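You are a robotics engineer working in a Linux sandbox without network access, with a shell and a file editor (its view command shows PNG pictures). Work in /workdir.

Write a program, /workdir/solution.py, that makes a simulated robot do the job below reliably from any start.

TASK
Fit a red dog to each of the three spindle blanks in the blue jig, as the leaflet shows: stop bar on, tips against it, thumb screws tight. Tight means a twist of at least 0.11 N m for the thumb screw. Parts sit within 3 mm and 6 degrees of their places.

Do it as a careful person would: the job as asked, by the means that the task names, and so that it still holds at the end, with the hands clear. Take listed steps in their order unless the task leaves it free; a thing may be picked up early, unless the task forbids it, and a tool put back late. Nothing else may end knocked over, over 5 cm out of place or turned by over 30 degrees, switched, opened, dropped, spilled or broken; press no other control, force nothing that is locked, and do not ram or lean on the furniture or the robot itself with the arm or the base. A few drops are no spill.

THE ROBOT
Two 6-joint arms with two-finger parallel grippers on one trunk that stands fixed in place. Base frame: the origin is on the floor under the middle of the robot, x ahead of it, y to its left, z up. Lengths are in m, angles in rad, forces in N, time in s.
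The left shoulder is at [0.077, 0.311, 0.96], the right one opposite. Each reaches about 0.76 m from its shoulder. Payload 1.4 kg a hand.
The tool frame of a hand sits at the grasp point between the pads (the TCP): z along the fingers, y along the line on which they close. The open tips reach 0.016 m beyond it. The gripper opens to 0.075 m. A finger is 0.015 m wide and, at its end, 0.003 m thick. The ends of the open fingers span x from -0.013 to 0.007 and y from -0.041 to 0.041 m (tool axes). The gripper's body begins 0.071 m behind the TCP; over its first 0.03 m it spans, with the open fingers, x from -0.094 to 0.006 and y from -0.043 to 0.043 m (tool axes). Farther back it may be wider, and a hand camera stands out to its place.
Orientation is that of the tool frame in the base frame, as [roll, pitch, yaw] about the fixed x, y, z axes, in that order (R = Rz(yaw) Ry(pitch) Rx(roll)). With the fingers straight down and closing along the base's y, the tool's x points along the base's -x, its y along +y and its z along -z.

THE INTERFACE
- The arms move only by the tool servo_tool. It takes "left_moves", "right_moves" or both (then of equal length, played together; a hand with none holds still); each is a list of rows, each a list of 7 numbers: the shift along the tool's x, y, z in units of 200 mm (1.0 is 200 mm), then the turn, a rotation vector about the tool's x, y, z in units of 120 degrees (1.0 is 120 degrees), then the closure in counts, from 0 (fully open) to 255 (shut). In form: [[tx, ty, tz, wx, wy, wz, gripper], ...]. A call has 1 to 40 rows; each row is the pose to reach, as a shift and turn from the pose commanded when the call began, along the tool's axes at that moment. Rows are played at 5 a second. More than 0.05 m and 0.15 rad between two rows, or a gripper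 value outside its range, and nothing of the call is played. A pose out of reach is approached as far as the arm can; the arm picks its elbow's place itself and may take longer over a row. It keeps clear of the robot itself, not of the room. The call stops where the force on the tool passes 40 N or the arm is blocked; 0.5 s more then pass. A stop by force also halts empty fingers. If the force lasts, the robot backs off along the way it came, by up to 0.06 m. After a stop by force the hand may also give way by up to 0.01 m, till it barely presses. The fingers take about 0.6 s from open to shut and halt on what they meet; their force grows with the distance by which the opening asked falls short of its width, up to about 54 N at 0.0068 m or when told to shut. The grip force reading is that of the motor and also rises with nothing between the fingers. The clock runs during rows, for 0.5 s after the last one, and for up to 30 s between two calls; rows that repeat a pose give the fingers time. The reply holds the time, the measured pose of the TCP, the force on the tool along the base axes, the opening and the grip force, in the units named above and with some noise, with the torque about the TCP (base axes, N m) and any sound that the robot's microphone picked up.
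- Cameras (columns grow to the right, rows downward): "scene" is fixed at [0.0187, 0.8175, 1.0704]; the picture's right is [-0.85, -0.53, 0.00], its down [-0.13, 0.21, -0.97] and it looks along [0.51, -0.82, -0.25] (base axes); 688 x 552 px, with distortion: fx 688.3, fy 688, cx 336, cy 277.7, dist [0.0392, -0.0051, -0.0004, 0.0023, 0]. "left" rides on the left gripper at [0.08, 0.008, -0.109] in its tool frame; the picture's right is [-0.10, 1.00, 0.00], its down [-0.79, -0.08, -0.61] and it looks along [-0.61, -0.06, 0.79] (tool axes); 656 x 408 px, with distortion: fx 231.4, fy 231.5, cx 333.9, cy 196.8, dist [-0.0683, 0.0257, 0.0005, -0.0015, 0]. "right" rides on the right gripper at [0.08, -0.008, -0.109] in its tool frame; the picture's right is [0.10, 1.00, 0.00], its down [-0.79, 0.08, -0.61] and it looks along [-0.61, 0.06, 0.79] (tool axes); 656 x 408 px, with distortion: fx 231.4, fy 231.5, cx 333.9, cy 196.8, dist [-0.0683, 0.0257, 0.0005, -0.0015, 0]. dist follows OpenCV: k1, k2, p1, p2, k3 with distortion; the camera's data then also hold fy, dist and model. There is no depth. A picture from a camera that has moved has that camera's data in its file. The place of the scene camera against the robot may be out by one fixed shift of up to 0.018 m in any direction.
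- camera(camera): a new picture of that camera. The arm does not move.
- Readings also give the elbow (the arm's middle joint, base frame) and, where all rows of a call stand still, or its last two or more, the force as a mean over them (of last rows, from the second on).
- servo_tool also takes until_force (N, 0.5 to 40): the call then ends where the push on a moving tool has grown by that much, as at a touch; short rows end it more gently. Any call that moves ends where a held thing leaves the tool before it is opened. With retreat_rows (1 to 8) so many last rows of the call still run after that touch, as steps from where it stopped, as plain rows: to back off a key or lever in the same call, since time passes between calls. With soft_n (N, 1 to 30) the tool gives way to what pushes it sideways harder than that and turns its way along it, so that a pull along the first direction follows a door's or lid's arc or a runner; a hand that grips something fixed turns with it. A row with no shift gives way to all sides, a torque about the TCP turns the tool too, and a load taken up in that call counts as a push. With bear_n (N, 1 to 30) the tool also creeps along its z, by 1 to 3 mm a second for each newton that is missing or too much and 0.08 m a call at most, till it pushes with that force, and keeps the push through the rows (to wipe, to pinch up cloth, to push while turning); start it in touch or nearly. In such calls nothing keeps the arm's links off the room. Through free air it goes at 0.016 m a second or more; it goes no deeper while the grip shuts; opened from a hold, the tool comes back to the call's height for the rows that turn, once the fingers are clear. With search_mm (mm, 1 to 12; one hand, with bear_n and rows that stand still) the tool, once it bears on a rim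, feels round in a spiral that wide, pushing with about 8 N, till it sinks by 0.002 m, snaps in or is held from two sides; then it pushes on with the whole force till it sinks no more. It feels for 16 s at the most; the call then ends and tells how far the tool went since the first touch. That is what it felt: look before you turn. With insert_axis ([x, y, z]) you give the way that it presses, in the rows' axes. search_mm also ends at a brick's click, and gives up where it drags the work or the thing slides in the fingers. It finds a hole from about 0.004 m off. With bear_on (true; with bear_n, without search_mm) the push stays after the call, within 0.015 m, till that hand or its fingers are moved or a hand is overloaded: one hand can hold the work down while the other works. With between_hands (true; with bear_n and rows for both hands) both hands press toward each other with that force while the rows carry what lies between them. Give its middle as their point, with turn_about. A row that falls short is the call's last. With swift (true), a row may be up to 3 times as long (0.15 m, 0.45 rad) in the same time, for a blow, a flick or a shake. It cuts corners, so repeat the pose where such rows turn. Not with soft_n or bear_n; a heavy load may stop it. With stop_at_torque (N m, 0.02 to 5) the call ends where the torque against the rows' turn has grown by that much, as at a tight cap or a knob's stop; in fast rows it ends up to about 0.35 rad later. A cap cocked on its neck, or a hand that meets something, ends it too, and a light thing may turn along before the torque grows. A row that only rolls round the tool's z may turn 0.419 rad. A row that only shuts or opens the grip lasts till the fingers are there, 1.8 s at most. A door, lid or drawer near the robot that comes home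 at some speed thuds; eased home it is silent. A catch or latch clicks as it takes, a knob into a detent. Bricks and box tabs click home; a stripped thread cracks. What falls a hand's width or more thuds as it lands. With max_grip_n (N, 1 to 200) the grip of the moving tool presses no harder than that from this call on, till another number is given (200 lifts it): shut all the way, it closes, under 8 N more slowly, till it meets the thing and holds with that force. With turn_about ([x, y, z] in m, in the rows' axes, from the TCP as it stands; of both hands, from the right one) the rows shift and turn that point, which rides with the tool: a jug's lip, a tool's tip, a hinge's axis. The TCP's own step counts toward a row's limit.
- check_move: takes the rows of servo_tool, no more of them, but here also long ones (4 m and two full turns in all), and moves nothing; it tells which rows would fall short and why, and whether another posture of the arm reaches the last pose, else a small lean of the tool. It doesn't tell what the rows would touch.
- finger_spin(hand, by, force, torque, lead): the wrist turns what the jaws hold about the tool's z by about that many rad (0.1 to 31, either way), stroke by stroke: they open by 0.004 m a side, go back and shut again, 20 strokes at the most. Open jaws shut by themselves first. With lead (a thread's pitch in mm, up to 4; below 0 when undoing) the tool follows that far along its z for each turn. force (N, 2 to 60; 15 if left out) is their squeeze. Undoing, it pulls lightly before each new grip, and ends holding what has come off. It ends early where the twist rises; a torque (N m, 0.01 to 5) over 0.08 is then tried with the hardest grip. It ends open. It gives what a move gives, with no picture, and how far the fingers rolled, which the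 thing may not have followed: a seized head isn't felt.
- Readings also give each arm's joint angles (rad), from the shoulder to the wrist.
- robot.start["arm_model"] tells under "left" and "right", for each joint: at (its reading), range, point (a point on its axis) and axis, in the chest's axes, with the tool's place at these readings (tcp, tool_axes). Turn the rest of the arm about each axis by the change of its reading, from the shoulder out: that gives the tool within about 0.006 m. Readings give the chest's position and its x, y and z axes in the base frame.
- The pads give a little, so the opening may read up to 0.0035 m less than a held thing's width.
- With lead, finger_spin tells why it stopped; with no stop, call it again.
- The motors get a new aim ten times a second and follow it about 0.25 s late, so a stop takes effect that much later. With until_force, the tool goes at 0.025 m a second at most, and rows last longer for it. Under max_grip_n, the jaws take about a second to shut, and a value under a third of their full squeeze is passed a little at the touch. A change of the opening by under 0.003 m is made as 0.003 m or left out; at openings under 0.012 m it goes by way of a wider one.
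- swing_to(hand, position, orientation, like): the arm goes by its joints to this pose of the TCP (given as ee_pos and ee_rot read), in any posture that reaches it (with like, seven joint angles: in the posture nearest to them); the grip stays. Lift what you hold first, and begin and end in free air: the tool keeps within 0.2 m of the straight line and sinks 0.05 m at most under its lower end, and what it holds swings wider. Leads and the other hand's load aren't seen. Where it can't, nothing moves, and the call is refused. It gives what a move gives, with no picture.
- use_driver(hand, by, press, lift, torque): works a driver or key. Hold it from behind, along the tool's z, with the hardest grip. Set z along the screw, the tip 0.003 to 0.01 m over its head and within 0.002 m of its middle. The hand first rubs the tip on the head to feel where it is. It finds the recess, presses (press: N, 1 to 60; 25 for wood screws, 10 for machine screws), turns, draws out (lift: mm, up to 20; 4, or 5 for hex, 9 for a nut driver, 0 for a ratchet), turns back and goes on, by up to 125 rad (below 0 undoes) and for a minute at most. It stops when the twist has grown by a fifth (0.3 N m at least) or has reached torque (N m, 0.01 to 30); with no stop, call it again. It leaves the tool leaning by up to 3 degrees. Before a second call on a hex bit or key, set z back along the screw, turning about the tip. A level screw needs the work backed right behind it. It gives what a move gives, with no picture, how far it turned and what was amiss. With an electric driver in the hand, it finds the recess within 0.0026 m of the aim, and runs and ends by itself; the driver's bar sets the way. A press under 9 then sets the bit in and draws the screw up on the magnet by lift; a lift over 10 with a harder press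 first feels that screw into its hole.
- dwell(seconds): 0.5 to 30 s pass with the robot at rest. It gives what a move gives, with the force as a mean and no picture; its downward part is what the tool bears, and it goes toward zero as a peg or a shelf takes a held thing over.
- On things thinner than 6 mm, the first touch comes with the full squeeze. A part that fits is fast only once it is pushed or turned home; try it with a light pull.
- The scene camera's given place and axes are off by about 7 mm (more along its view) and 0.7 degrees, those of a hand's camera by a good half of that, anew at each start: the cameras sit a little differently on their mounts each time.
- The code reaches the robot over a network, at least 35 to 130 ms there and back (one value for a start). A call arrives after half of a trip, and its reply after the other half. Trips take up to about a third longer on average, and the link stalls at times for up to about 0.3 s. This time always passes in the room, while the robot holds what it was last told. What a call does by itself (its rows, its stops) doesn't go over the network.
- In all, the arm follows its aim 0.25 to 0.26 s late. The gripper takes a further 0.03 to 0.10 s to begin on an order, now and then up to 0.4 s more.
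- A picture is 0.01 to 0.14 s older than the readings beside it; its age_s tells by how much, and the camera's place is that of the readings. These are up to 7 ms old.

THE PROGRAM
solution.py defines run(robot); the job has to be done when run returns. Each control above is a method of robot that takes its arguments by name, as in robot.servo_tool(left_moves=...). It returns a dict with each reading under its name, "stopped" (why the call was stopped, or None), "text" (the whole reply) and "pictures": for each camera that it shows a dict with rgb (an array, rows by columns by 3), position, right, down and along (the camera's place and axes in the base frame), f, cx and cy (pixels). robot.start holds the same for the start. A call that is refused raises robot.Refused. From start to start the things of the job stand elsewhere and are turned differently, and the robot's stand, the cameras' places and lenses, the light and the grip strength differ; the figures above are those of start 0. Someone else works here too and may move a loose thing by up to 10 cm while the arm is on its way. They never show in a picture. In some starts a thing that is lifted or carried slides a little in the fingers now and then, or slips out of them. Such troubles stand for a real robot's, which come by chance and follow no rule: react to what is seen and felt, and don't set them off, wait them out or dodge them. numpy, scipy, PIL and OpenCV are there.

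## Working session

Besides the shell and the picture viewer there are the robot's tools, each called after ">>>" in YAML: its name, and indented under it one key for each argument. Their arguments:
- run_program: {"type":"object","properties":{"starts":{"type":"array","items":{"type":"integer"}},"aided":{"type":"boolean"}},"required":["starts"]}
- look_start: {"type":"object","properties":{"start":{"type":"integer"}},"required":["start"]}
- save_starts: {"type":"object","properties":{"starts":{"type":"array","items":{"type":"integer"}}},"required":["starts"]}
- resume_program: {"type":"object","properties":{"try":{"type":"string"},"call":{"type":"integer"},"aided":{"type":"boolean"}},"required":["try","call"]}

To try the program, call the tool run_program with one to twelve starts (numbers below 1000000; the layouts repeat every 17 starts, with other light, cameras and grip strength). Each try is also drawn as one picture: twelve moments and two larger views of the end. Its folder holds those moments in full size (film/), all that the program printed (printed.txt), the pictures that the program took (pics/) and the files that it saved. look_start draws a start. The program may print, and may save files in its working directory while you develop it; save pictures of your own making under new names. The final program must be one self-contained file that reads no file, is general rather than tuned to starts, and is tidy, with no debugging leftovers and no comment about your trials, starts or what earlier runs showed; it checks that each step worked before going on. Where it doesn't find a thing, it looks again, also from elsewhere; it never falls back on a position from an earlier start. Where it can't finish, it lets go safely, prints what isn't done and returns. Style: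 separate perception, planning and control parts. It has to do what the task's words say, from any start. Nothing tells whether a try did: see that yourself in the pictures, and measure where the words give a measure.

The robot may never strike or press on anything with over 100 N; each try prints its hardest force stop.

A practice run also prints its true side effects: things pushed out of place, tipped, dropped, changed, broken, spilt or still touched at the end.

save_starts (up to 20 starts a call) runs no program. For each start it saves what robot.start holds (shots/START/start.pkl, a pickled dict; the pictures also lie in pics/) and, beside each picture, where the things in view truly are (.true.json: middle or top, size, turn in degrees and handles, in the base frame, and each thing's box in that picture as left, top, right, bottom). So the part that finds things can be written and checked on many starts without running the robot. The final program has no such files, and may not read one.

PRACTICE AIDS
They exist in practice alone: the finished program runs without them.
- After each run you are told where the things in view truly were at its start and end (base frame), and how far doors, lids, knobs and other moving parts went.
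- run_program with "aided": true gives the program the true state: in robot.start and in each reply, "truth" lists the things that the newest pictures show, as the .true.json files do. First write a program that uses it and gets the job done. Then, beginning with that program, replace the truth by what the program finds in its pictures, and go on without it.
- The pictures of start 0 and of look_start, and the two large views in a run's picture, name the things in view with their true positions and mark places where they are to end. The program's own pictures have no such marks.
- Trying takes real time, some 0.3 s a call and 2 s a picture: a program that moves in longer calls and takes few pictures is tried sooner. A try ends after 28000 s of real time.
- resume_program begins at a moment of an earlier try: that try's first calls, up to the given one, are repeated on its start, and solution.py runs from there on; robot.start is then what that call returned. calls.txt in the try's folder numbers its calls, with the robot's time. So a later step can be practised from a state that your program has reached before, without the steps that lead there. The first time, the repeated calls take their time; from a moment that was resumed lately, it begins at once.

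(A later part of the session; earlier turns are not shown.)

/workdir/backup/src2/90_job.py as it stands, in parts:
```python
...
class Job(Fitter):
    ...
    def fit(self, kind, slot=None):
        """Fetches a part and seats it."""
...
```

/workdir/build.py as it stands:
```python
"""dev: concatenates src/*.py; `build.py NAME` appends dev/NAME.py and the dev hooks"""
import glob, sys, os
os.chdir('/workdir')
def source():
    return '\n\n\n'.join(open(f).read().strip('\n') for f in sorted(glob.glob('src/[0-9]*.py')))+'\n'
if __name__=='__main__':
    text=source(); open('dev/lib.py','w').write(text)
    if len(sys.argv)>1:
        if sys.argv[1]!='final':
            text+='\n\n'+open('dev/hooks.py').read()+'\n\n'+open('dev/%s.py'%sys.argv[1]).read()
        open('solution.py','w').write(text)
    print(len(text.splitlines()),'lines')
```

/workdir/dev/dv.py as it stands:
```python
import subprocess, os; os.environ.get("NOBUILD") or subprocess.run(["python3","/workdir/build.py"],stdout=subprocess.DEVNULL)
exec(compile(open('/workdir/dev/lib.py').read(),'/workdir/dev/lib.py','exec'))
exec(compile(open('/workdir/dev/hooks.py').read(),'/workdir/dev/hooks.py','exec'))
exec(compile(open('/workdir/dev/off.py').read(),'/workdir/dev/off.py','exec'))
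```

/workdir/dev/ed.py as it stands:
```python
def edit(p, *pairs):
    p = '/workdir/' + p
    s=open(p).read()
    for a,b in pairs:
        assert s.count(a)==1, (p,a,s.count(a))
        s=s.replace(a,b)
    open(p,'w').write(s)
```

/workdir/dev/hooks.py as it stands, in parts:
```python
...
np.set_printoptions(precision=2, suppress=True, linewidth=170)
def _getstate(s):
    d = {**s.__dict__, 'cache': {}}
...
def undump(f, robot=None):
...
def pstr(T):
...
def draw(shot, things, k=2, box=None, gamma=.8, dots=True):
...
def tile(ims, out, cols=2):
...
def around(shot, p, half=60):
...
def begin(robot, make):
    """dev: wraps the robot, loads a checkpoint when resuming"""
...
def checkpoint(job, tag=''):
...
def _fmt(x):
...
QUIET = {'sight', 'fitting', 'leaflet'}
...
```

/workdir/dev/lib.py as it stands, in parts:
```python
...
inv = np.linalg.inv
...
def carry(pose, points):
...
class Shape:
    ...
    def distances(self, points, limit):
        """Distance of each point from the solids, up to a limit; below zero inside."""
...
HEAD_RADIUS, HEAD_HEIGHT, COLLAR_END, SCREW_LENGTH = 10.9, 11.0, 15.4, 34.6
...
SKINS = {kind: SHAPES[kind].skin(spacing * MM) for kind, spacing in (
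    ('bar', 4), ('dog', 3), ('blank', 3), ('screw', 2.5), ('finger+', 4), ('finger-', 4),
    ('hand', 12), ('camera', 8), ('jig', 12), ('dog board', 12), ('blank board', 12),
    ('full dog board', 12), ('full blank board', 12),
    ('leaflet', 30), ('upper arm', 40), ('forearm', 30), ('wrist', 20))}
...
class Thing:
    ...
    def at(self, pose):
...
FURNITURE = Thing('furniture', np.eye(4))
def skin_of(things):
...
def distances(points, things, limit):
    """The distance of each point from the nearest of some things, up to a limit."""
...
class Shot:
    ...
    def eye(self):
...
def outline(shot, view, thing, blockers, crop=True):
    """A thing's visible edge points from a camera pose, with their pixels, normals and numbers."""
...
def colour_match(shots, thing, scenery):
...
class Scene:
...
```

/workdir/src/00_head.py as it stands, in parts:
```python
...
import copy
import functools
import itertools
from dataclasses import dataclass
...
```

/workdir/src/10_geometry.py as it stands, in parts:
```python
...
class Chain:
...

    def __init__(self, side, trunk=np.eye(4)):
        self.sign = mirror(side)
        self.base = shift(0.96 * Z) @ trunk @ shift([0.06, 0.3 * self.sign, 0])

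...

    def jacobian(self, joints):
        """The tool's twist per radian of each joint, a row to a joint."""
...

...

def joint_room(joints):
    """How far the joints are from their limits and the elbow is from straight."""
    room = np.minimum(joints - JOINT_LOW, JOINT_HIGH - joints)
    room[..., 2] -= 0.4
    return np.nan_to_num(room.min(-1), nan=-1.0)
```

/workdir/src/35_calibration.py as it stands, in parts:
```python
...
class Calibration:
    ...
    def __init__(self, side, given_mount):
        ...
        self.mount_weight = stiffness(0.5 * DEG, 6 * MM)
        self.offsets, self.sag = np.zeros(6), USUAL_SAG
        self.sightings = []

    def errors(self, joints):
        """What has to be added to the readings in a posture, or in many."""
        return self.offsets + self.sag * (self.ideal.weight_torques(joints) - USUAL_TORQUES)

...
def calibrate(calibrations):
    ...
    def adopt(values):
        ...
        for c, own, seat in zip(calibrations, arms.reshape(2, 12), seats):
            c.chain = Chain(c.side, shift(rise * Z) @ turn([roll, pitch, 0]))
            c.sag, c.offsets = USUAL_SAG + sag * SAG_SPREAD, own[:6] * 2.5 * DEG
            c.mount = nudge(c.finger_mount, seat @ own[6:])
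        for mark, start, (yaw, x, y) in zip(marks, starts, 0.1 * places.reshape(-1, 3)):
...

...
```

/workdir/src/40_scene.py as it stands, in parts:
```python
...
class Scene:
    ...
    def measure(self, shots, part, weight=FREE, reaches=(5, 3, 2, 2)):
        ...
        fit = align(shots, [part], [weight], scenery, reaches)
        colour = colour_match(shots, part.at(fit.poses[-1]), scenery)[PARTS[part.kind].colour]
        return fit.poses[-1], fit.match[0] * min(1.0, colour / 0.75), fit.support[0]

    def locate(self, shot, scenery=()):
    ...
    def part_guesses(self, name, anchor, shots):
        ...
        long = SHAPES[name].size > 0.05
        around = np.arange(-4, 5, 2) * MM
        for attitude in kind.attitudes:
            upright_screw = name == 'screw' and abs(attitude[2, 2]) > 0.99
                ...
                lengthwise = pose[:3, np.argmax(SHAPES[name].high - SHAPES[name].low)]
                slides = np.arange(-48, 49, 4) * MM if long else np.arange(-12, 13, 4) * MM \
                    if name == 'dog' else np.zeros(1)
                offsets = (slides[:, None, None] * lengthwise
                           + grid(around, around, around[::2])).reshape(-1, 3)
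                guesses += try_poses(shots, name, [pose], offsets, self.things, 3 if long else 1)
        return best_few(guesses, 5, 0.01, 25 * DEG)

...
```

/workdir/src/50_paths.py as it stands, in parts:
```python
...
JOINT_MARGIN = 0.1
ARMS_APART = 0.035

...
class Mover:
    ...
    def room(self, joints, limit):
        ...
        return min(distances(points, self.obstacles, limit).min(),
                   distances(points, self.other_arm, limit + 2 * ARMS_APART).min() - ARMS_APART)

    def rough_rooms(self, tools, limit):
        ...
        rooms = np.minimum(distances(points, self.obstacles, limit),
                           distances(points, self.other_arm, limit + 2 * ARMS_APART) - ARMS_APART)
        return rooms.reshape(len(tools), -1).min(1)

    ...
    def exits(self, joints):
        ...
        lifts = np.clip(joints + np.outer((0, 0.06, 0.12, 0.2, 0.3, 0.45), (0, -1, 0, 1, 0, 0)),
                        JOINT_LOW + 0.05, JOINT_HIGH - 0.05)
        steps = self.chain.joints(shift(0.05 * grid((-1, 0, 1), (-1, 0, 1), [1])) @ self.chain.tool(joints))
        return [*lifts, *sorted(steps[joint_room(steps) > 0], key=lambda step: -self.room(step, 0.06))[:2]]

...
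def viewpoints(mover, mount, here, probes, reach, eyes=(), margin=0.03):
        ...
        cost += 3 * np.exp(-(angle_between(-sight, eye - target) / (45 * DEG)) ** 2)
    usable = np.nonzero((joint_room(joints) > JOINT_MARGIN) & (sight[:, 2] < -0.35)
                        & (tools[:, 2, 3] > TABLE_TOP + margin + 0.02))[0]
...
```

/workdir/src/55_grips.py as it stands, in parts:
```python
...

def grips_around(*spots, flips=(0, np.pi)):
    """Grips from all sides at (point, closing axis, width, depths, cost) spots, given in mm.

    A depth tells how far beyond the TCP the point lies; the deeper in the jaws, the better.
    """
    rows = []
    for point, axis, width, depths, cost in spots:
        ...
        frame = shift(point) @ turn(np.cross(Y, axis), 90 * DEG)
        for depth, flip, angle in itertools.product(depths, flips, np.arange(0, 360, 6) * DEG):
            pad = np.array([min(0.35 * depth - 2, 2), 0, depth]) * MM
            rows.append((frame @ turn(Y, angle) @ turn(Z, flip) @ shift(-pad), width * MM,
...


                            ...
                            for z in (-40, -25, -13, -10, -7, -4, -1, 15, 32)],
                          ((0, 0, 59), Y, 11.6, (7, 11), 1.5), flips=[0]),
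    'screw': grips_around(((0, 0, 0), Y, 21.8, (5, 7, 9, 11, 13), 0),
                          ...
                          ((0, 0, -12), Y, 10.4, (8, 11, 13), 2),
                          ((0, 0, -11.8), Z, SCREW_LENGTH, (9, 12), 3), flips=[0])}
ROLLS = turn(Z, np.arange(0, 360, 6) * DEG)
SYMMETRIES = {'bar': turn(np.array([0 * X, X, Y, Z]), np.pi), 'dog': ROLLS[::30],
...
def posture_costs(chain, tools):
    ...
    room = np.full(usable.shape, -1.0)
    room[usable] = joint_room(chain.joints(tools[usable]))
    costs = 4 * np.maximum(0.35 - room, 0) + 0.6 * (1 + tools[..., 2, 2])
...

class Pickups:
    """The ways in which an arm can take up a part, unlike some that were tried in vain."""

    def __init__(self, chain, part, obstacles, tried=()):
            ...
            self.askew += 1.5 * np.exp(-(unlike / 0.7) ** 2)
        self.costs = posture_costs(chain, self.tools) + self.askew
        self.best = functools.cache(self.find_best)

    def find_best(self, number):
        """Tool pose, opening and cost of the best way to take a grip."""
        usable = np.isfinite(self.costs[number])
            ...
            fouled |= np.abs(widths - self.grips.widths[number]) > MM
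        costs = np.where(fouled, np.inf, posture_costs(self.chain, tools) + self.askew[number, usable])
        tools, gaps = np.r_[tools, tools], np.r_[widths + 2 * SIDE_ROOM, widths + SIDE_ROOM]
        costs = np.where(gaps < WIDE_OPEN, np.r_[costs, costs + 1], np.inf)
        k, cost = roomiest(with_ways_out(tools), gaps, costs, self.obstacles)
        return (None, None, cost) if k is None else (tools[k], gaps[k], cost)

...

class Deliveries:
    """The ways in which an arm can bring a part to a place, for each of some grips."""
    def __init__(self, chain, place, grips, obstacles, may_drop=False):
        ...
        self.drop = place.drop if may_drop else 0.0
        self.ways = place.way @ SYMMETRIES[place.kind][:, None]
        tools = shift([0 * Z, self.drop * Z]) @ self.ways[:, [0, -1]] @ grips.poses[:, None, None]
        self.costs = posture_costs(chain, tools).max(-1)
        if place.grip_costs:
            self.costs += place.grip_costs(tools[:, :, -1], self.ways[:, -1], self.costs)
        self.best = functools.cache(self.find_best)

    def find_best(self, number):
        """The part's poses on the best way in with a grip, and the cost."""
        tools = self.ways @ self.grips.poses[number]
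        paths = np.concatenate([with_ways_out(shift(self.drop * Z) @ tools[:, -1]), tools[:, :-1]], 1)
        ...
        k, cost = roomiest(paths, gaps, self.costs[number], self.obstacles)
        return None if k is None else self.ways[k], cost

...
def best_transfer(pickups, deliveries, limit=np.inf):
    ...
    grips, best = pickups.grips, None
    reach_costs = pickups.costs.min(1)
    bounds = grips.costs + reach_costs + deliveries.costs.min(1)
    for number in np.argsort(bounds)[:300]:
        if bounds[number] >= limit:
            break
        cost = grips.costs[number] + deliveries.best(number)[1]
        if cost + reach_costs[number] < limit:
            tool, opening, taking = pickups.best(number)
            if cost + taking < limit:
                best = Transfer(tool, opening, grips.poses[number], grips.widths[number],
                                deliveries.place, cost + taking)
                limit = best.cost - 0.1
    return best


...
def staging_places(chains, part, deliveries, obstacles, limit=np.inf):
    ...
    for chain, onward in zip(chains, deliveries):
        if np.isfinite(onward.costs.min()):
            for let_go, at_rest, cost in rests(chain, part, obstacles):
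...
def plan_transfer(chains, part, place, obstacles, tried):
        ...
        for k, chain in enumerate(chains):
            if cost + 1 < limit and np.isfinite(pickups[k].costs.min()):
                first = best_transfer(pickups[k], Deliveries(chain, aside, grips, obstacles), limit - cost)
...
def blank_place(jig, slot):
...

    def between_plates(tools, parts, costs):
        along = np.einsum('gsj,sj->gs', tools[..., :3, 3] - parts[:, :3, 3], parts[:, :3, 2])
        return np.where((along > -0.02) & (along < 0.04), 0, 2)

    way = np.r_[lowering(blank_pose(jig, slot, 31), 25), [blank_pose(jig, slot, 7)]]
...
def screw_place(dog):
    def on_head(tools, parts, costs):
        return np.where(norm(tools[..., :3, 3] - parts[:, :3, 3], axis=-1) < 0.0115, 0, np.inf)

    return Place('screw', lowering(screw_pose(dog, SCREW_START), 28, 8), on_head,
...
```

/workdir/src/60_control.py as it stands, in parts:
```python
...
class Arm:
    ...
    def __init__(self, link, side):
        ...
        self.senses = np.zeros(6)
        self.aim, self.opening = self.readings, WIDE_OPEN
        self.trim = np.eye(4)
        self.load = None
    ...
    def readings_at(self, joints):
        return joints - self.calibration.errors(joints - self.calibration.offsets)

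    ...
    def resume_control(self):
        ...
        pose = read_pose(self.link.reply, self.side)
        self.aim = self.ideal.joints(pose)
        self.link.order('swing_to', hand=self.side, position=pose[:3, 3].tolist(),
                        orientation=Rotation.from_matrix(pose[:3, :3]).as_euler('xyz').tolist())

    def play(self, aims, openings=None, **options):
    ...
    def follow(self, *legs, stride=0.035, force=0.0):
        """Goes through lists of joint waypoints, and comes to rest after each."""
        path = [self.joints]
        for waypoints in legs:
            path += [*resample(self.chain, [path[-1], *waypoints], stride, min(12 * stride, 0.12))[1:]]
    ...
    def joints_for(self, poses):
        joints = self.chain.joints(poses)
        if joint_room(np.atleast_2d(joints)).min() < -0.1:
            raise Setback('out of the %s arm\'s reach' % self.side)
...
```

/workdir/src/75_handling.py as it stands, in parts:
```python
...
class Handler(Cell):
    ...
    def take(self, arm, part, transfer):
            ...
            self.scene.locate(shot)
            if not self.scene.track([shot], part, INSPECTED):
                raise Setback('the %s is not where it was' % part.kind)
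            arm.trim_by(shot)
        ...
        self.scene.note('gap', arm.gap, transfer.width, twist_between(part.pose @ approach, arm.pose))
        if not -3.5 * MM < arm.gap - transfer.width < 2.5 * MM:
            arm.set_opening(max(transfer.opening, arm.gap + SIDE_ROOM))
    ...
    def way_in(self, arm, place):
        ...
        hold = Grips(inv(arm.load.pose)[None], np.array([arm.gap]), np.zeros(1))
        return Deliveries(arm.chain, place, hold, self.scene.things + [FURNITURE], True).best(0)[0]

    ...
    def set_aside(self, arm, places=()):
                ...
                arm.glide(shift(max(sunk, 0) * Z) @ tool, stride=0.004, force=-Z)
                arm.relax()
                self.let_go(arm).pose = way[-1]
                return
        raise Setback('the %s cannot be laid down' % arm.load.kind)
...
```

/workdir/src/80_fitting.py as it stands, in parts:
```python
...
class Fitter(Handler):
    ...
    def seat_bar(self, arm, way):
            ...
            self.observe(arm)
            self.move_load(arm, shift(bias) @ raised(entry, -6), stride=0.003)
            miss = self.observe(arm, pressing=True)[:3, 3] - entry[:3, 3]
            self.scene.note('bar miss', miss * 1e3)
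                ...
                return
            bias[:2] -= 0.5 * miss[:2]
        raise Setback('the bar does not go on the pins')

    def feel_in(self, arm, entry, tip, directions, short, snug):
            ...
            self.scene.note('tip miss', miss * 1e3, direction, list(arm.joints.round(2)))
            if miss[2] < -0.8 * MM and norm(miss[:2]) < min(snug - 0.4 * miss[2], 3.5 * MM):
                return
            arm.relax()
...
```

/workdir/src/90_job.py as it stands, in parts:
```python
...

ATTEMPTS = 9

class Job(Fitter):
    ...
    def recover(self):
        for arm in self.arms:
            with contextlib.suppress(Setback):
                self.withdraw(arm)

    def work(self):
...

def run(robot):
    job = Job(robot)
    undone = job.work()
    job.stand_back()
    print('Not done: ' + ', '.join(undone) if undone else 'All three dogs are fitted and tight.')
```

View /tmp/a.png

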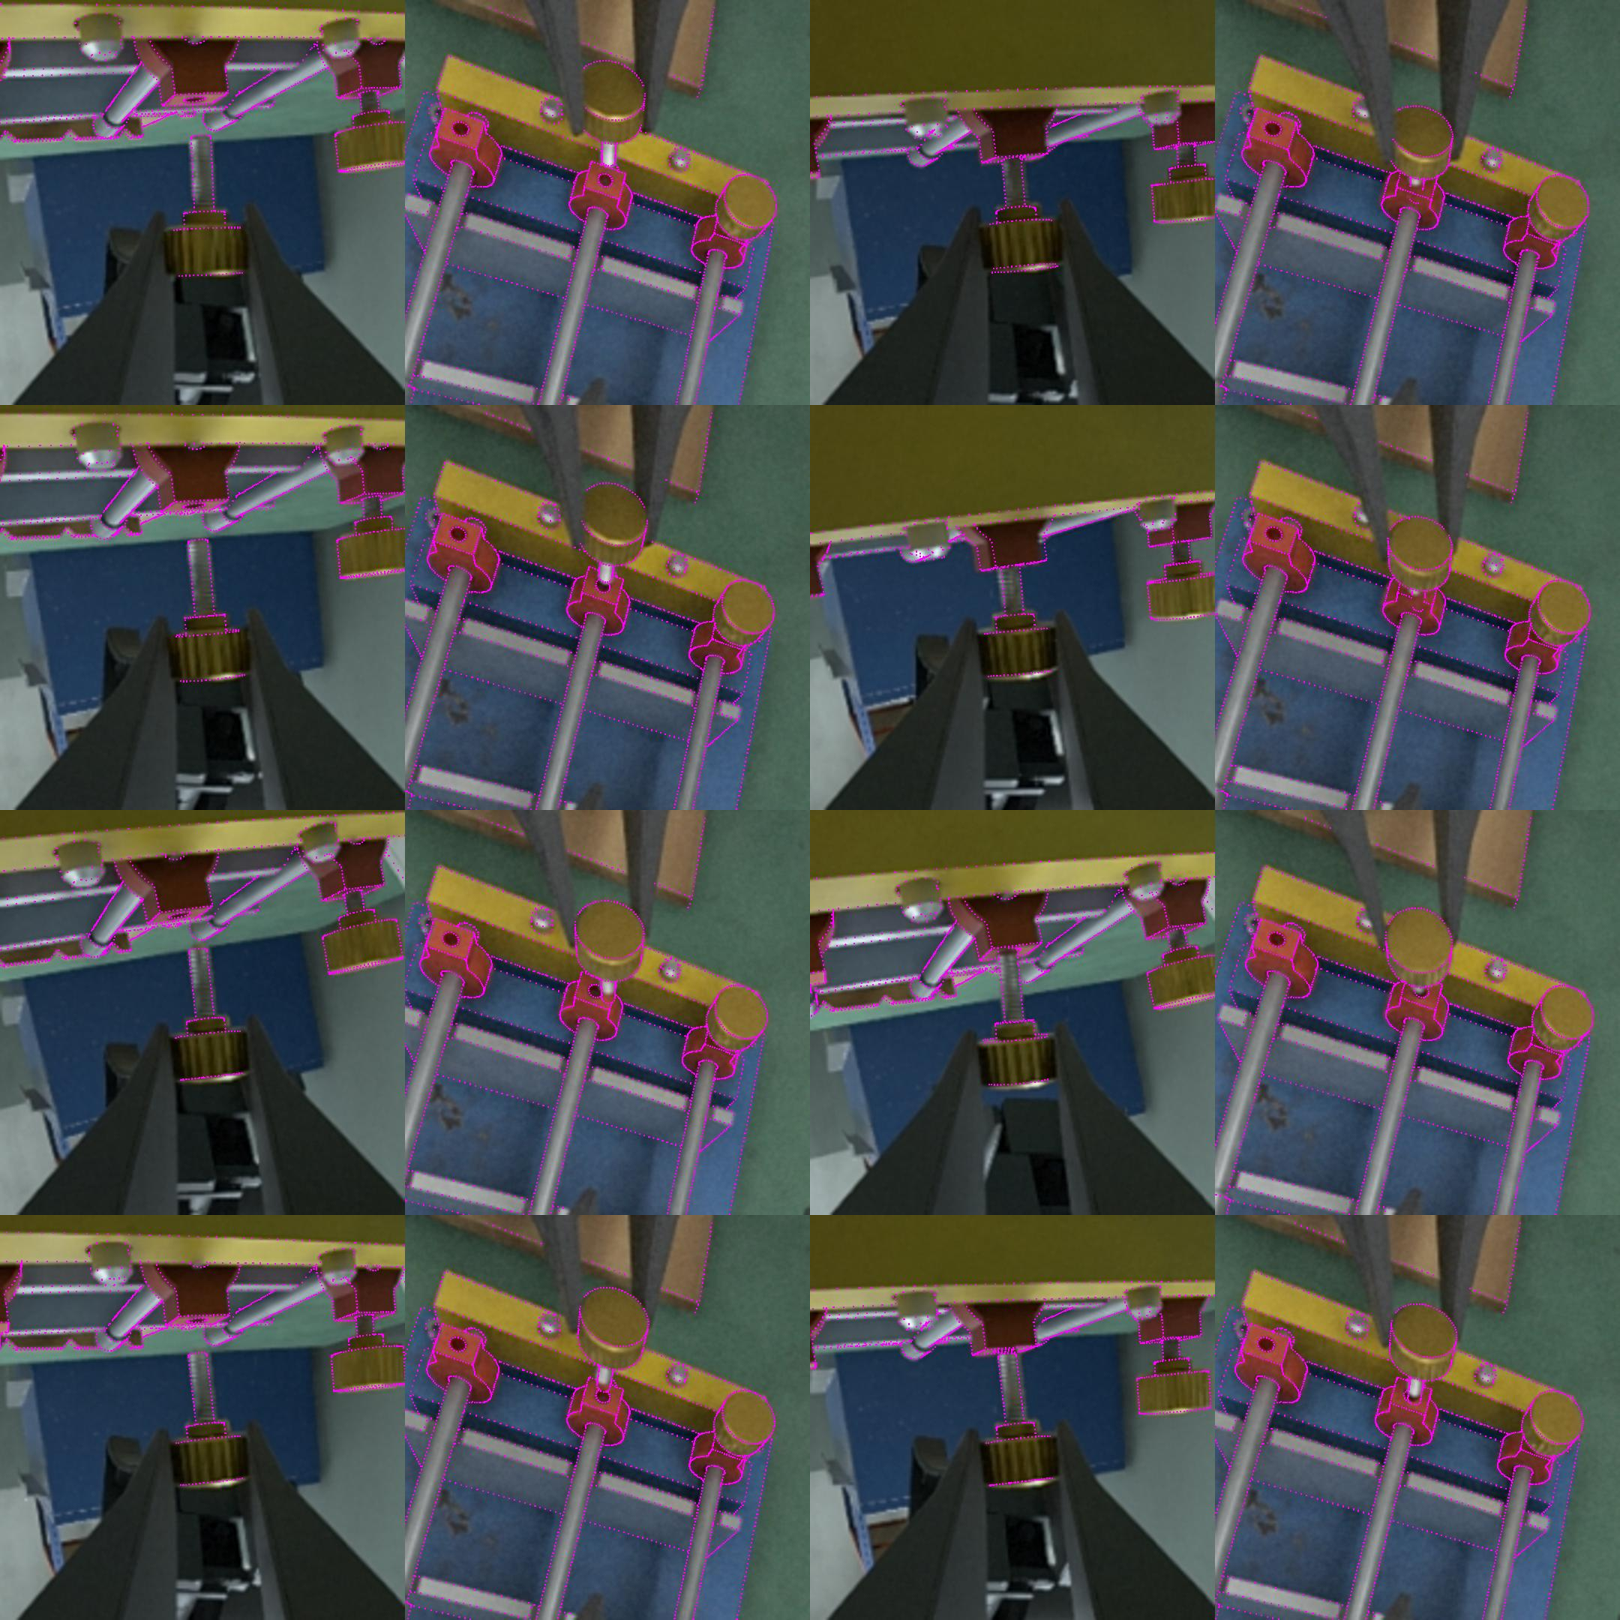

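```bash
cd /workdir; cat > /tmp/v3.py <<'E'
exec(open('/workdir/dev/dv.py').read())
Scene.note=lambda s,*a: print(*[_fmt(x) for x in a])
sc,shots,part,a,k=undump('runs/033_start2/tr_074.pkl')
ims=[draw(shots[0],sc.things,2)]
print(sc.track(shots,part,*a,**k))
sc,shots,part,a,k=undump('runs/033_start2/tr_087.pkl')
ims+=[draw(shots[0],sc.things,2)]
print(sc.track(shots,part,*a,**k))
tile(ims,'/tmp/a.png',1)
E
ls runs/033_start2/tr_0*; python3 /tmp/v3.py
```

```text
runs/033_start2/tr_074.jpg
runs/033_start2/tr_074.pkl
runs/033_start2/tr_087.jpg
runs/033_start2/tr_087.pkl
runs/033_start2/tr_089.jpg
runs/033_start2/tr_089.pkl
track bar ((1 4)) rot [0.   0.01 0.03] mm [ 0.    0.01 -0.  ]
False
track bar ((0.99 276)) rot [-0.62  0.03  0.01] mm [ 0.13 -0.22  0.09]
True
```

View /tmp/a.png

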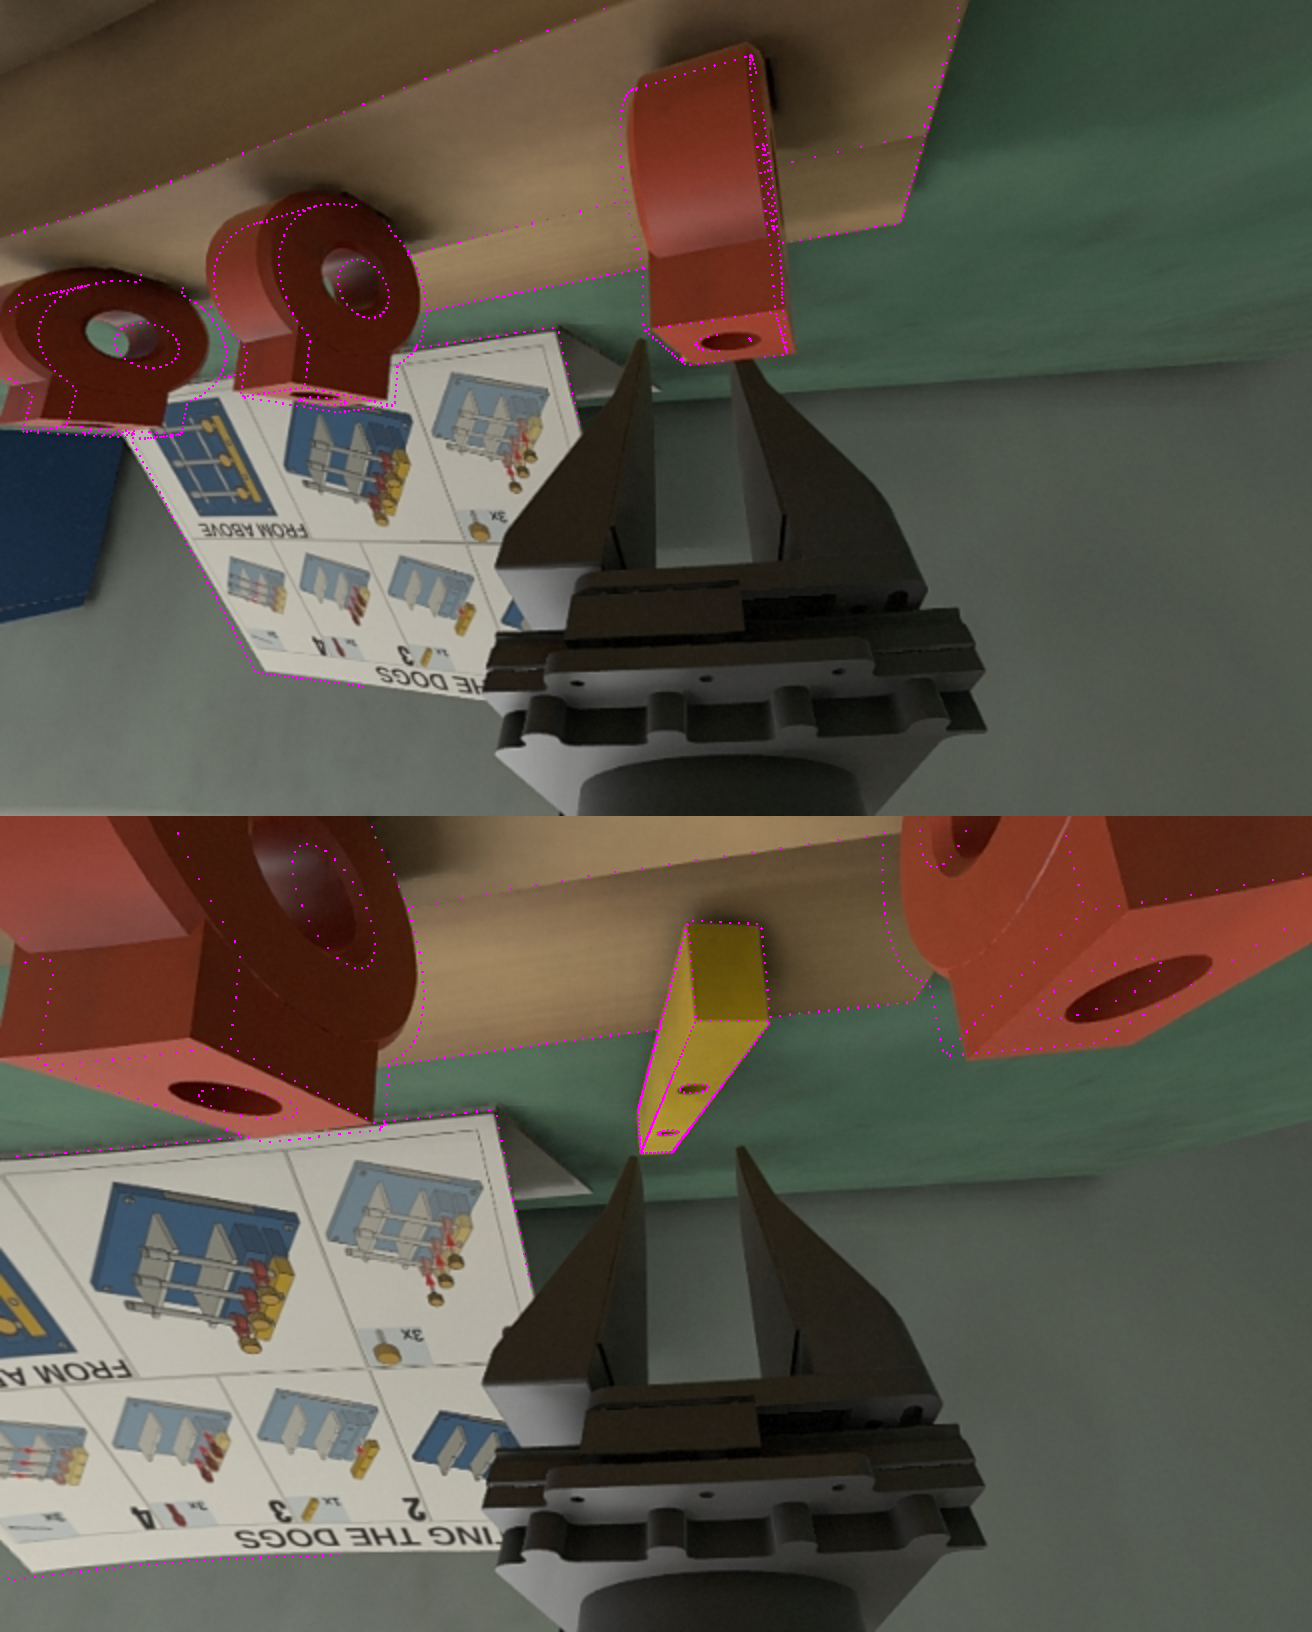

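```bash
cd /workdir; cat > /tmp/e1.py <<'E'
exec(open('/workdir/dev/ed.py').read())
edit('src/10_geometry.py',
 ('''    def __init__(self, side, trunk=np.eye(4)):
        self.sign = mirror(side)
''','''    def __init__(self, side, trunk=np.eye(4), offsets=np.zeros(6)):
        self.sign, self.offsets = mirror(side), offsets
'''),
 ('''    def jacobian(self, joints):''','''    def room(self, joints):
        """How far the joints are from their limits and the elbow is from straight."""
        room = np.minimum(joints - self.offsets - JOINT_LOW, JOINT_HIGH + self.offsets - joints)
        room[..., 2] -= 0.4
        return np.nan_to_num(room.min(-1), nan=-1.0)

    def jacobian(self, joints):'''),
 ('''

def joint_room(joints):
    """How far the joints are from their limits and the elbow is from straight."""
    room = np.minimum(joints - JOINT_LOW, JOINT_HIGH - joints)
    room[..., 2] -= 0.4
    return np.nan_to_num(room.min(-1), nan=-1.0)
''',''))
edit('src/35_calibration.py',
 ('''            c.chain = Chain(c.side, shift(rise * Z) @ turn([roll, pitch, 0]))
            c.sag, c.offsets = USUAL_SAG + sag * SAG_SPREAD, own[:6] * 2.5 * DEG
''','''            c.chain = Chain(c.side, shift(rise * Z) @ turn([roll, pitch, 0]), own[:6] * 2.5 * DEG)
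            c.sag = USUAL_SAG + sag * SAG_SPREAD
'''),
 ('''        self.offsets, self.sag = np.zeros(6), USUAL_SAG
        self.sightings = []''','''        self.sag, self.sightings = USUAL_SAG, []'''),
 ('return self.offsets + self.sag','return self.chain.offsets + self.sag'))
edit('src/50_paths.py',
 ('ARMS_APART = 0.035','ARMS_APART = 0.07'),
 ('limit + 2 * ARMS_APART).min()','limit + ARMS_APART).min()'),
 ('limit + 2 * ARMS_APART) - ARMS_APART','limit + ARMS_APART) - ARMS_APART'),
 ('''                        JOINT_LOW + 0.05, JOINT_HIGH - 0.05)''','''                        JOINT_LOW + JOINT_MARGIN, JOINT_HIGH - JOINT_MARGIN)'''),
 ('''        return [*lifts, *sorted(steps[joint_room(steps) > 0], key=lambda step: -self.room(step, 0.06))[:2]]''',
  '''        steps = sorted(steps[self.chain.room(steps) > 0], key=lambda step: -self.room(step, 0.06))
        return [*lifts, *steps[:2]]'''),
 ('(joint_room(joints) > JOINT_MARGIN)','(mover.chain.room(joints) > JOINT_MARGIN)'))
edit('src/55_grips.py',
 ('joint_room(chain.joints(tools[usable]))','chain.room(chain.joints(tools[usable]))'),
 ('''                          ((0, 0, -11.8), Z, SCREW_LENGTH, (9, 12), 3), flips=[0])}''',
  '''                          ((0, 0, -11.8), Z, SCREW_LENGTH, (9, 12), 3),
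                          ((0, 0, -2.2), Z, COLLAR_END, [20.5], 4), flips=[0])}'''),
 ('''class Pickups:
''','''class Options:
    """For each grip a lower bound of its cost, which becomes exact when its best way is sought."""

    def __init__(self, costs):
        self.costs, self.bounds, self.ways = costs, costs.min(1), {}

    def best(self, number):
        if number not in self.ways:
            self.ways[number], self.bounds[number] = self.find_best(number)
        return self.ways[number]


class Pickups(Options):
'''),
 ('''        self.costs = posture_costs(chain, self.tools) + self.askew
        self.best = functools.cache(self.find_best)
''','''        super().__init__(posture_costs(chain, self.tools) + self.askew)
'''),
 ('''        """Tool pose, opening and cost of the best way to take a grip."""''','''        """Tool pose and opening of the best way to take a grip, and the cost."""'''),
 ('''        costs = np.where(fouled, np.inf, posture_costs(self.chain, tools) + self.askew[number, usable])
''','''        costs = posture_costs(self.chain, np.array([tools, shift(0.05 * Z) @ tools])).max(0)
        costs = np.where(fouled, np.inf, costs + self.askew[number, usable])
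'''),
 ('''        return (None, None, cost) if k is None else (tools[k], gaps[k], cost)''','''        return None if k is None else (tools[k], gaps[k]), cost'''),
 ('class Deliveries:','class Deliveries(Options):'),
 ('''        self.ways = place.way @ SYMMETRIES[place.kind][:, None]
        tools = shift([0 * Z, self.drop * Z]) @ self.ways[:, [0, -1]] @ grips.poses[:, None, None]
        self.costs = posture_costs(chain, tools).max(-1)
        if place.grip_costs:
            self.costs += place.grip_costs(tools[:, :, -1], self.ways[:, -1], self.costs)
        self.best = functools.cache(self.find_best)
''','''        self.alike = place.way @ SYMMETRIES[place.kind][:, None]
        tools = shift([0 * Z, self.drop * Z]) @ self.alike[:, [0, -1]] @ grips.poses[:, None, None]
        holding = place.grip_costs(grips.poses[:, :3, 3]) if place.grip_costs else 0
        super().__init__(posture_costs(chain, tools).max(-1) + np.reshape(holding, (-1, 1)))
'''),
 ('tools = self.ways @ self.grips.poses[number]','tools = self.alike @ self.grips.poses[number]'),
 ('return None if k is None else self.ways[k], cost','return None if k is None else self.alike[k], cost'),
 ('''    reach_costs = pickups.costs.min(1)
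    bounds = grips.costs + reach_costs + deliveries.costs.min(1)
    for number in np.argsort(bounds)[:300]:
        if bounds[number] >= limit:
            break
        cost = grips.costs[number] + deliveries.best(number)[1]
        if cost + reach_costs[number] < limit:
            tool, opening, taking = pickups.best(number)
            if cost + taking < limit:
                best = Transfer(tool, opening, grips.poses[number], grips.widths[number],
                                deliveries.place, cost + taking)
                limit = best.cost - 0.1
    return best
''','''
    def cost(number=slice(None)):
        return grips.costs[number] + pickups.bounds[number] + deliveries.bounds[number]

    for number in np.argsort(cost())[:300]:
        if cost(number) >= limit:
            break
        deliveries.best(number)
        if cost(number) < limit and pickups.best(number) and cost(number) < limit:
            best = Transfer(*pickups.best(number), grips.poses[number], grips.widths[number],
                            deliveries.place, cost(number))
            limit = best.cost - 0.1
    return best
'''),
 ('if np.isfinite(onward.costs.min()):','if np.isfinite(onward.bounds.min()):'),
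 ('np.isfinite(pickups[k].costs.min())','np.isfinite(pickups[k].bounds.min())'),
 ('''    def between_plates(tools, parts, costs):
        along = np.einsum('gsj,sj->gs', tools[..., :3, 3] - parts[:, :3, 3], parts[:, :3, 2])
        return np.where((along > -0.02) & (along < 0.04), 0, 2)
''','''    def between_plates(points):
        return np.where((points[:, 2] > -0.02) & (points[:, 2] < 0.04), 0, 2)
'''),
 ('''    def on_head(tools, parts, costs):
        return np.where(norm(tools[..., :3, 3] - parts[:, :3, 3], axis=-1) < 0.0115, 0, np.inf)
''','''    def on_head(points):
        return np.where(norm(points, axis=1) < 0.0115, 0, np.inf)
'''))
edit('src/00_head.py',('import functools\n',''))
edit('src/60_control.py',
 ('''        self.aim, self.opening = self.readings, WIDE_OPEN
''','''        self.aim, self.opening, self.adrift = self.readings, WIDE_OPEN, True
'''),
 ('joints - self.calibration.offsets','joints - self.chain.offsets'),
 ('''        self.aim = self.ideal.joints(pose)
        self.link.order('swing_to', hand=self.side, position=pose[:3, 3].tolist(),
                        orientation=Rotation.from_matrix(pose[:3, :3]).as_euler('xyz').tolist())
''','''        self.aim, self.adrift = self.ideal.joints(pose), True
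        with contextlib.suppress(Setback):
            self.link.order('swing_to', hand=self.side, position=pose[:3, 3].tolist(),
                            orientation=self.reading('ee_rot').tolist())
            self.adrift = bool(self.link.reply['stopped'])
'''),
 ('''        path = [self.joints]
        for waypoints in legs:''','''        if self.adrift:
            self.resume_control()
        path = [self.joints]
        for waypoints in legs:'''),
 ('if joint_room(np.atleast_2d(joints)).min() < -0.1:','if self.chain.room(np.atleast_2d(joints)).min() < -0.1:'))
edit('src/70_cell.py',
 ('''        for arm in self.arms:
            arm.resume_control()
        shots =''','''        shots ='''))
edit('src/40_scene.py',
 ('''        colour = colour_match(shots, part.at(fit.poses[-1]), scenery)[PARTS[part.kind].colour]
        return fit.poses[-1], fit.match[0] * min(1.0, colour / 0.75), fit.support[0]
''','''        part = part.at(fit.poses[-1])
        colour = colour_match(shots, part, scenery)[PARTS[part.kind].colour]
        quality = fit.match[0] * min(1.0, colour / 0.75)
        if abs(part.pose[2, 2]) < 0.9:
            sunk = -distances(skin_of([part]), self.all(*FITTINGS) + [FURNITURE], 0.0).min()
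            quality *= np.interp(sunk / MM, (2.5, 7), (1, 0.6))
        return part.pose, quality, fit.support[0]

    def shows(self, shot, part):
        return len(outline(shot, shot.pose, part, self.others(part))[0]) > 50
'''),
 ('''        around = np.arange(-4, 5, 2) * MM
''','''        near, wide = np.arange(-4, 5, 2) * MM, np.arange(-8, 9, 2) * MM
'''),
 ('''                slides = np.arange(-48, 49, 4) * MM if long else np.arange(-12, 13, 4) * MM \\
                    if name == 'dog' else np.zeros(1)
                offsets = (slides[:, None, None] * lengthwise
                           + grid(around, around, around[::2])).reshape(-1, 3)
''','''                slides = np.arange(-48, 49, 4) * MM if long else np.arange(-12, 13, 4) * MM
                offsets = (slides[:, None, None] * lengthwise + grid(near, near, near[::2])).reshape(-1, 3)
                if name == 'screw':
                    offsets = grid(wide, wide, wide[1:-1])
'''))
edit('src/75_handling.py',
 ('''            if not self.scene.track([shot], part, INSPECTED):
                raise Setback('the %s is not where it was' % part.kind)''',
  '''            if self.scene.shows(shot, part) and not self.scene.track([shot], part, INSPECTED):
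                raise Setback('the %s is not where it was' % part.kind)'''),
 ('''        if not -3.5 * MM < arm.gap - transfer.width < 2.5 * MM:''','''        if arm.is_empty or not -5.5 * MM < arm.gap - transfer.width < 2.5 * MM:'''),
 ('True).best(0)[0]','True).best(0)'))
edit('src/80_fitting.py',
 ('''            self.move_load(arm, shift(bias) @ raised(entry, -6), stride=0.003)
''','''            self.move_load(arm, shift(bias) @ raised(entry, -4), stride=0.003)
            arm.push([1.5 * sway - 3 * Z for sway in (0 * X, X, Y, -X, -Y, X, Y, -X, -Y, 0 * X)], entry[:3, 3])
'''),
 ('''            bias[:2] -= 0.5 * miss[:2]
''','''            arm.relax()
            bias[:2] -= 0.3 * miss[:2]
'''),
 ('''            if miss[2] < -0.8 * MM and norm(miss[:2]) < min(snug - 0.4 * miss[2], 3.5 * MM):
''','''            depth, aside = -miss[2], norm(miss[:2])
            if depth > 0.8 * MM and aside < (6 * MM if depth > 3 * MM else snug + 0.4 * depth):
'''))
edit('src/90_job.py',
 ('ATTEMPTS = 9','ATTEMPTS = 12'),
 ('''        for arm in self.arms:
            with contextlib.suppress(Setback):
                self.withdraw(arm)
''','''        """Gets both hands clear after a setback, an empty one first."""
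        for arm in sorted(self.arms, key=lambda arm: arm.load is not None):
            with contextlib.suppress(Setback):
                self.withdraw(arm)
                if not arm.load:
                    self.park(arm)
'''))
# hooks: notes to a file, digest to stdout
edit('dev/hooks.py',
 ('''def _getstate(s):''','''import builtins, re, warnings
warnings.filterwarnings('ignore', 'Gimbal')
NOTES = []
def print(*a, **k):
    if 'TAP' not in globals() or 'file' in k: return builtins.print(*a, **k)
    line = ' '.join(str(x) for x in a); NOTES.append(line)
    with open('notes.txt', 'a') as f: f.write(line + '\\n')
def digest(L):
    out = []
    for l in L:
        if l.startswith('checkpoint') and 'setback' not in l: w = l.split(); out.append('%s@%s' % (w[2].replace('_thumb', '').replace('finding_the_things', 'survey').replace('far_', 'f').replace('middle_', 'm').replace('near_', 'n'), w[1]))
        elif l.startswith('checkpoint'): out[-1] += '@' + l.split()[1] + '\\n'
        elif re.match(r'#\\d+ (aside|search)', l): out.append(l.split()[1])
        elif re.match(r'#\\d+ (tip|bar) miss', l): out.append('.')
        elif re.match(r'#\\d+ short', l): out.append('s%.1f' % (float(l.split()[2]) * 1e3))
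        elif re.match(r'#\\d+ stroke 27', l): out.append('T' + re.search(r'\\((.*?)\\)', l).group(1).replace(' ', '/'))
        elif l.strip() and not l.startswith(('#', 'resumed')): out.append('!!' + l.strip().replace('hand out of reach, approached as far as the arm can', 'short')[:150])
    return ' '.join(out).replace('. .', '..').replace('. .', '..')
def _getstate(s):'''))
open('/workdir/dev/x_all.py','w').write('''def run(robot):
    tap, job = begin(robot, Job); QUIET.update(('locate', 'track')); crash = ''
    try:
        if 'RECOVER' in globals() or job.setbacks: job.recover()
        undone = job.work(); job.stand_back(); checkpoint(job, 'end')
    except Exception: crash = traceback.format_exc(); checkpoint(job, 'fail'); undone = ['crash']
    builtins.print(digest(NOTES)[-1500:], crash[-900:])
    builtins.print('SUMMARY', 'not done: %s' % undone[:1] if undone else 'all done', 'clock', tap.clock, 'cpu %.0f' % time.process_time())
''')
E
python3 /tmp/e1.py; grep -n "joint_room\|\.offsets" src/*.py; cat > /tmp/v4.py <<'E'
exec(open('/workdir/dev/dv.py').read())
job=undump('runs/033_start2/ck_1027_setback.pkl')
for arm in job.arms: arm.calibration.chain.offsets=arm.calibration.offsets
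part=job.scene.loose('screw')[0]; place=screw_place(job.dogs[-55.0])
t=time.process_time()
k,tr=plan_transfer([a.calibration.chain for a in job.arms],part,place,job.scene.others(part)+[FURNITURE],[])
print(k,tr.cost,tr.width,tr.opening,pstr(tr.grip),pstr(tr.tool),time.process_time()-t)
E
python3 /tmp/v4.py
```

```text
src/10_geometry.py:87:        self.sign, self.offsets = mirror(side), offsets
src/10_geometry.py:129:        room = np.minimum(joints - self.offsets - JOINT_LOW, JOINT_HIGH + self.offsets - joints)
src/35_calibration.py:39:        return self.chain.offsets + self.sag * (self.ideal.weight_torques(joints) - USUAL_TORQUES)
src/60_control.py:75:        return joints - self.calibration.errors(joints - self.chain.offsets)Traceback (most recent call last):
  File "/tmp/v4.py", line 6, in <module>
    k,tr=plan_transfer([a.calibration.chain for a in job.arms],part,place,job.scene.others(part)+[FURNITURE],[])
         ~~~~~~~~~~~~~^^^^^^^^^^^^^^^^^^^^^^^^^^^^^^^^^^^^^^^^^^^^^^^^^^^^^^^^^^^^^^^^^^^^^^^^^^^^^^^^^^^^^^^^^^
  File "/workdir/dev/lib.py", line 1751, in plan_transfer
    raise Setback('there is no way to grip the %s' % part.kind)
job_state.Setback: there is no way to grip the screw
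```

```bash
cd /workdir; cat > /tmp/v4.py <<'E'
exec(open('/workdir/dev/dv.py').read())
job=undump('runs/033_start2/ck_1027_setback.pkl')
for arm in job.arms: arm.calibration.chain.offsets=arm.calibration.offsets
part=job.scene.loose('screw')[0]; place=screw_place(job.dogs[-55.0])
B=inv(job.scene.one('dog board').pose)
print(pstr(part.pose), (B@part.pose)[:3,3]*1e3, (B@part.pose)[:3,2])
obst=job.scene.others(part)+[FURNITURE]
G=GRIPS['screw']
for a in job.arms:
    P=Pickups(a.calibration.chain,part,obst)
    print(a.side,[(round(w*1e3,1),int(np.isfinite(P.bounds[G.widths==w]).sum())) for w in np.unique(G.widths)])
    t=time.process_time()
    for n in np.nonzero(np.isfinite(P.bounds))[0]: P.best(n)
    print(a.side,[(round(w*1e3,1),int(np.isfinite(P.bounds[G.widths==w]).sum()),P.bounds[G.widths==w].min().round(2)) for w in np.unique(G.widths)],time.process_time()-t)
    P=Pickups(a.calibration.chain,part,obst)
    for n in np.nonzero(np.isfinite(P.bounds)&(abs(G.widths-.0154)<1e-5))[0]:
        us=np.isfinite(P.costs[n]); tools=P.tools[n,us]
        local = carry(part.pose, SKINS['screw'][0]) - tools[:, None, :3, 3]
        x, y, z = np.moveaxis(local @ tools[:, :3, :3], -1, 0)
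        between = (z < 0.017) & (x < 0.008) & (x > 0.9 * z - 0.021)
        low, high = np.where(between, y, 1).min(1), np.where(between, y, -1).max(1)
        print(n,us.sum(),((high-low)*1e3).round(1)[:5],(hand_rooms(tools,np.full(len(tools),.0244),obst)*1e3).max()); break
E
python3 /tmp/v4.py
```

```text
[535.   84.8 760.8] rpy [68.2 88.9 -3.4] [ 43.3  -42.98  20.81] [0.97 0.25 0.01]
left [(np.float64(5.0), 52), (np.float64(10.4), 39), (np.float64(15.4), 0), (np.float64(21.8), 65), (np.float64(34.6), 0)]
left [(np.float64(5.0), 0, np.float64(inf)), (np.float64(10.4), 0, np.float64(inf)), (np.float64(15.4), 0, np.float64(inf)), (np.float64(21.8), 0, np.float64(inf)), (np.float64(34.6), 0, np.float64(inf))] 0.9466819599999998
right [(np.float64(5.0), 79), (np.float64(10.4), 60), (np.float64(15.4), 0), (np.float64(21.8), 105), (np.float64(34.6), 0)]
right [(np.float64(5.0), 0, np.float64(inf)), (np.float64(10.4), 0, np.float64(inf)), (np.float64(15.4), 0, np.float64(inf)), (np.float64(21.8), 0, np.float64(inf)), (np.float64(34.6), 0, np.float64(inf))] 1.1527470170000003
```

```bash
cd /workdir; cat > /tmp/e2.py <<'E'
exec(open('/workdir/dev/ed.py').read())
edit('src/55_grips.py',
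 ('def grips_around(*spots, flips=(0, np.pi)):','def grips_around(*spots, is_round=False):'),
 ('''    A depth tells how far beyond the TCP the point lies; the deeper in the jaws, the better.
''','''    A depth tells how far beyond the TCP the point lies; the deeper in the jaws, the better.
    On a round part, grips that differ only by a roll about its z are left out.
'''),
 ('''        for depth, flip, angle in itertools.product(depths, flips, np.arange(0, 360, 6) * DEG):
''','''        flips = [0] if is_round and not axis[2] else [0, np.pi]
        angles = [0] if is_round and axis[2] else np.arange(0, 360, 6) * DEG
        for depth, flip, angle in itertools.product(depths, flips, angles):
'''),
 ('(7, 11), 1.5), flips=[0]),','(7, 11), 1.5), is_round=True),'),
 ('[20.5], 4), flips=[0])}','[20.5], 4), is_round=True)}'))
E
python3 /tmp/e2.py; cat > /tmp/v4.py <<'E'
exec(open('/workdir/dev/dv.py').read())
job=undump('runs/033_start2/ck_1027_setback.pkl')
for arm in job.arms: arm.calibration.chain.offsets=arm.calibration.offsets
part=job.scene.loose('screw')[0]; place=screw_place(job.dogs[-55.0])
obst=job.scene.others(part)+[FURNITURE]
chains=[a.calibration.chain for a in job.arms]
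t=time.process_time()
k,tr=plan_transfer(chains,part,place,obst,[])
print(k,tr.cost,tr.width,tr.opening,pstr(tr.grip),pstr(tr.tool),time.process_time()-t)
# random screw poses in the channel
B=job.scene.one('dog board').pose; rng=np.random.default_rng(0)
G=GRIPS['screw']; n=0; bad=0
while n<60:
    att=turn(Z,rng.uniform(0,2*np.pi))@turn(Y,rng.choice([70,90,180])*DEG)
    low=carry(att,SKINS['screw'][0])[:,2].min()
    P=B@shift([rng.uniform(-.08,.08),rng.uniform(-.056,-.014),.01-low])@att
    p=part.at(P)
    d=distances(skin_of([p.at(shift(.5*MM*Z)@P)]),obst,.01).min()
    if d<0: continue
    n+=1; best=np.inf; w=0
    for c in chains:
        K=Pickups(c,p,obst)
        for m in np.argsort(K.bounds+G.costs):
            if K.bounds[m]+G.costs[m]>=best: break
            K.best(m)
            if K.bounds[m]+G.costs[m]<best: best=K.bounds[m]+G.costs[m]; w=G.widths[m]
    L=inv(B)@P
    if best>4: print((L[:3,3]*1e3).round(0),L[:3,2].round(2),round(best,1),w)
E
python3 /tmp/v4.py
```

```text
0 6.461805683530862 0.0154 0.024400000000000026 [ 2.  20.5 -2.2] rpy [-90.   0. 180.] [531.8  86.2 781.2] rpy [-179.6   13.  -161.4] 19.449182204
[ 24. -30.  22.] [0.67 0.66 0.34] 4.7 0.0154
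[-60. -44.  22.] [ 0.72 -0.61  0.34] 4.6 0.005
[ 73. -40.  22.] [-0.66 -0.67  0.34] inf 0
[-67. -29.  21.] [-0.66  0.75  0.  ] 4.4 0.0154
[ 77. -32.  22.] [0.8  0.5  0.34] 4.3 0.0154
[-19. -42.  21.] [ 0.51 -0.86  0.  ] inf 0
[ -4. -38.  21.] [0.89 0.45 0.  ] 4.4 0.0154
[ 34. -32.  21.] [-0.87 -0.5   0.  ] 4.1 0.0154
[-30. -26.  22.] [0.61 0.71 0.34] 5.3 0.0154
[ 20. -31.  21.] [-0.76  0.65  0.  ] 4.5 0.0154
[-78. -38.  22.] [0.59 0.74 0.34] 4.8 0.0154
[ 18. -28.  22.] [-0.71  0.62  0.34] 4.7 0.0154
[ 20. -40.  21.] [-0.9   0.44  0.  ] 6.3 0.0154
```

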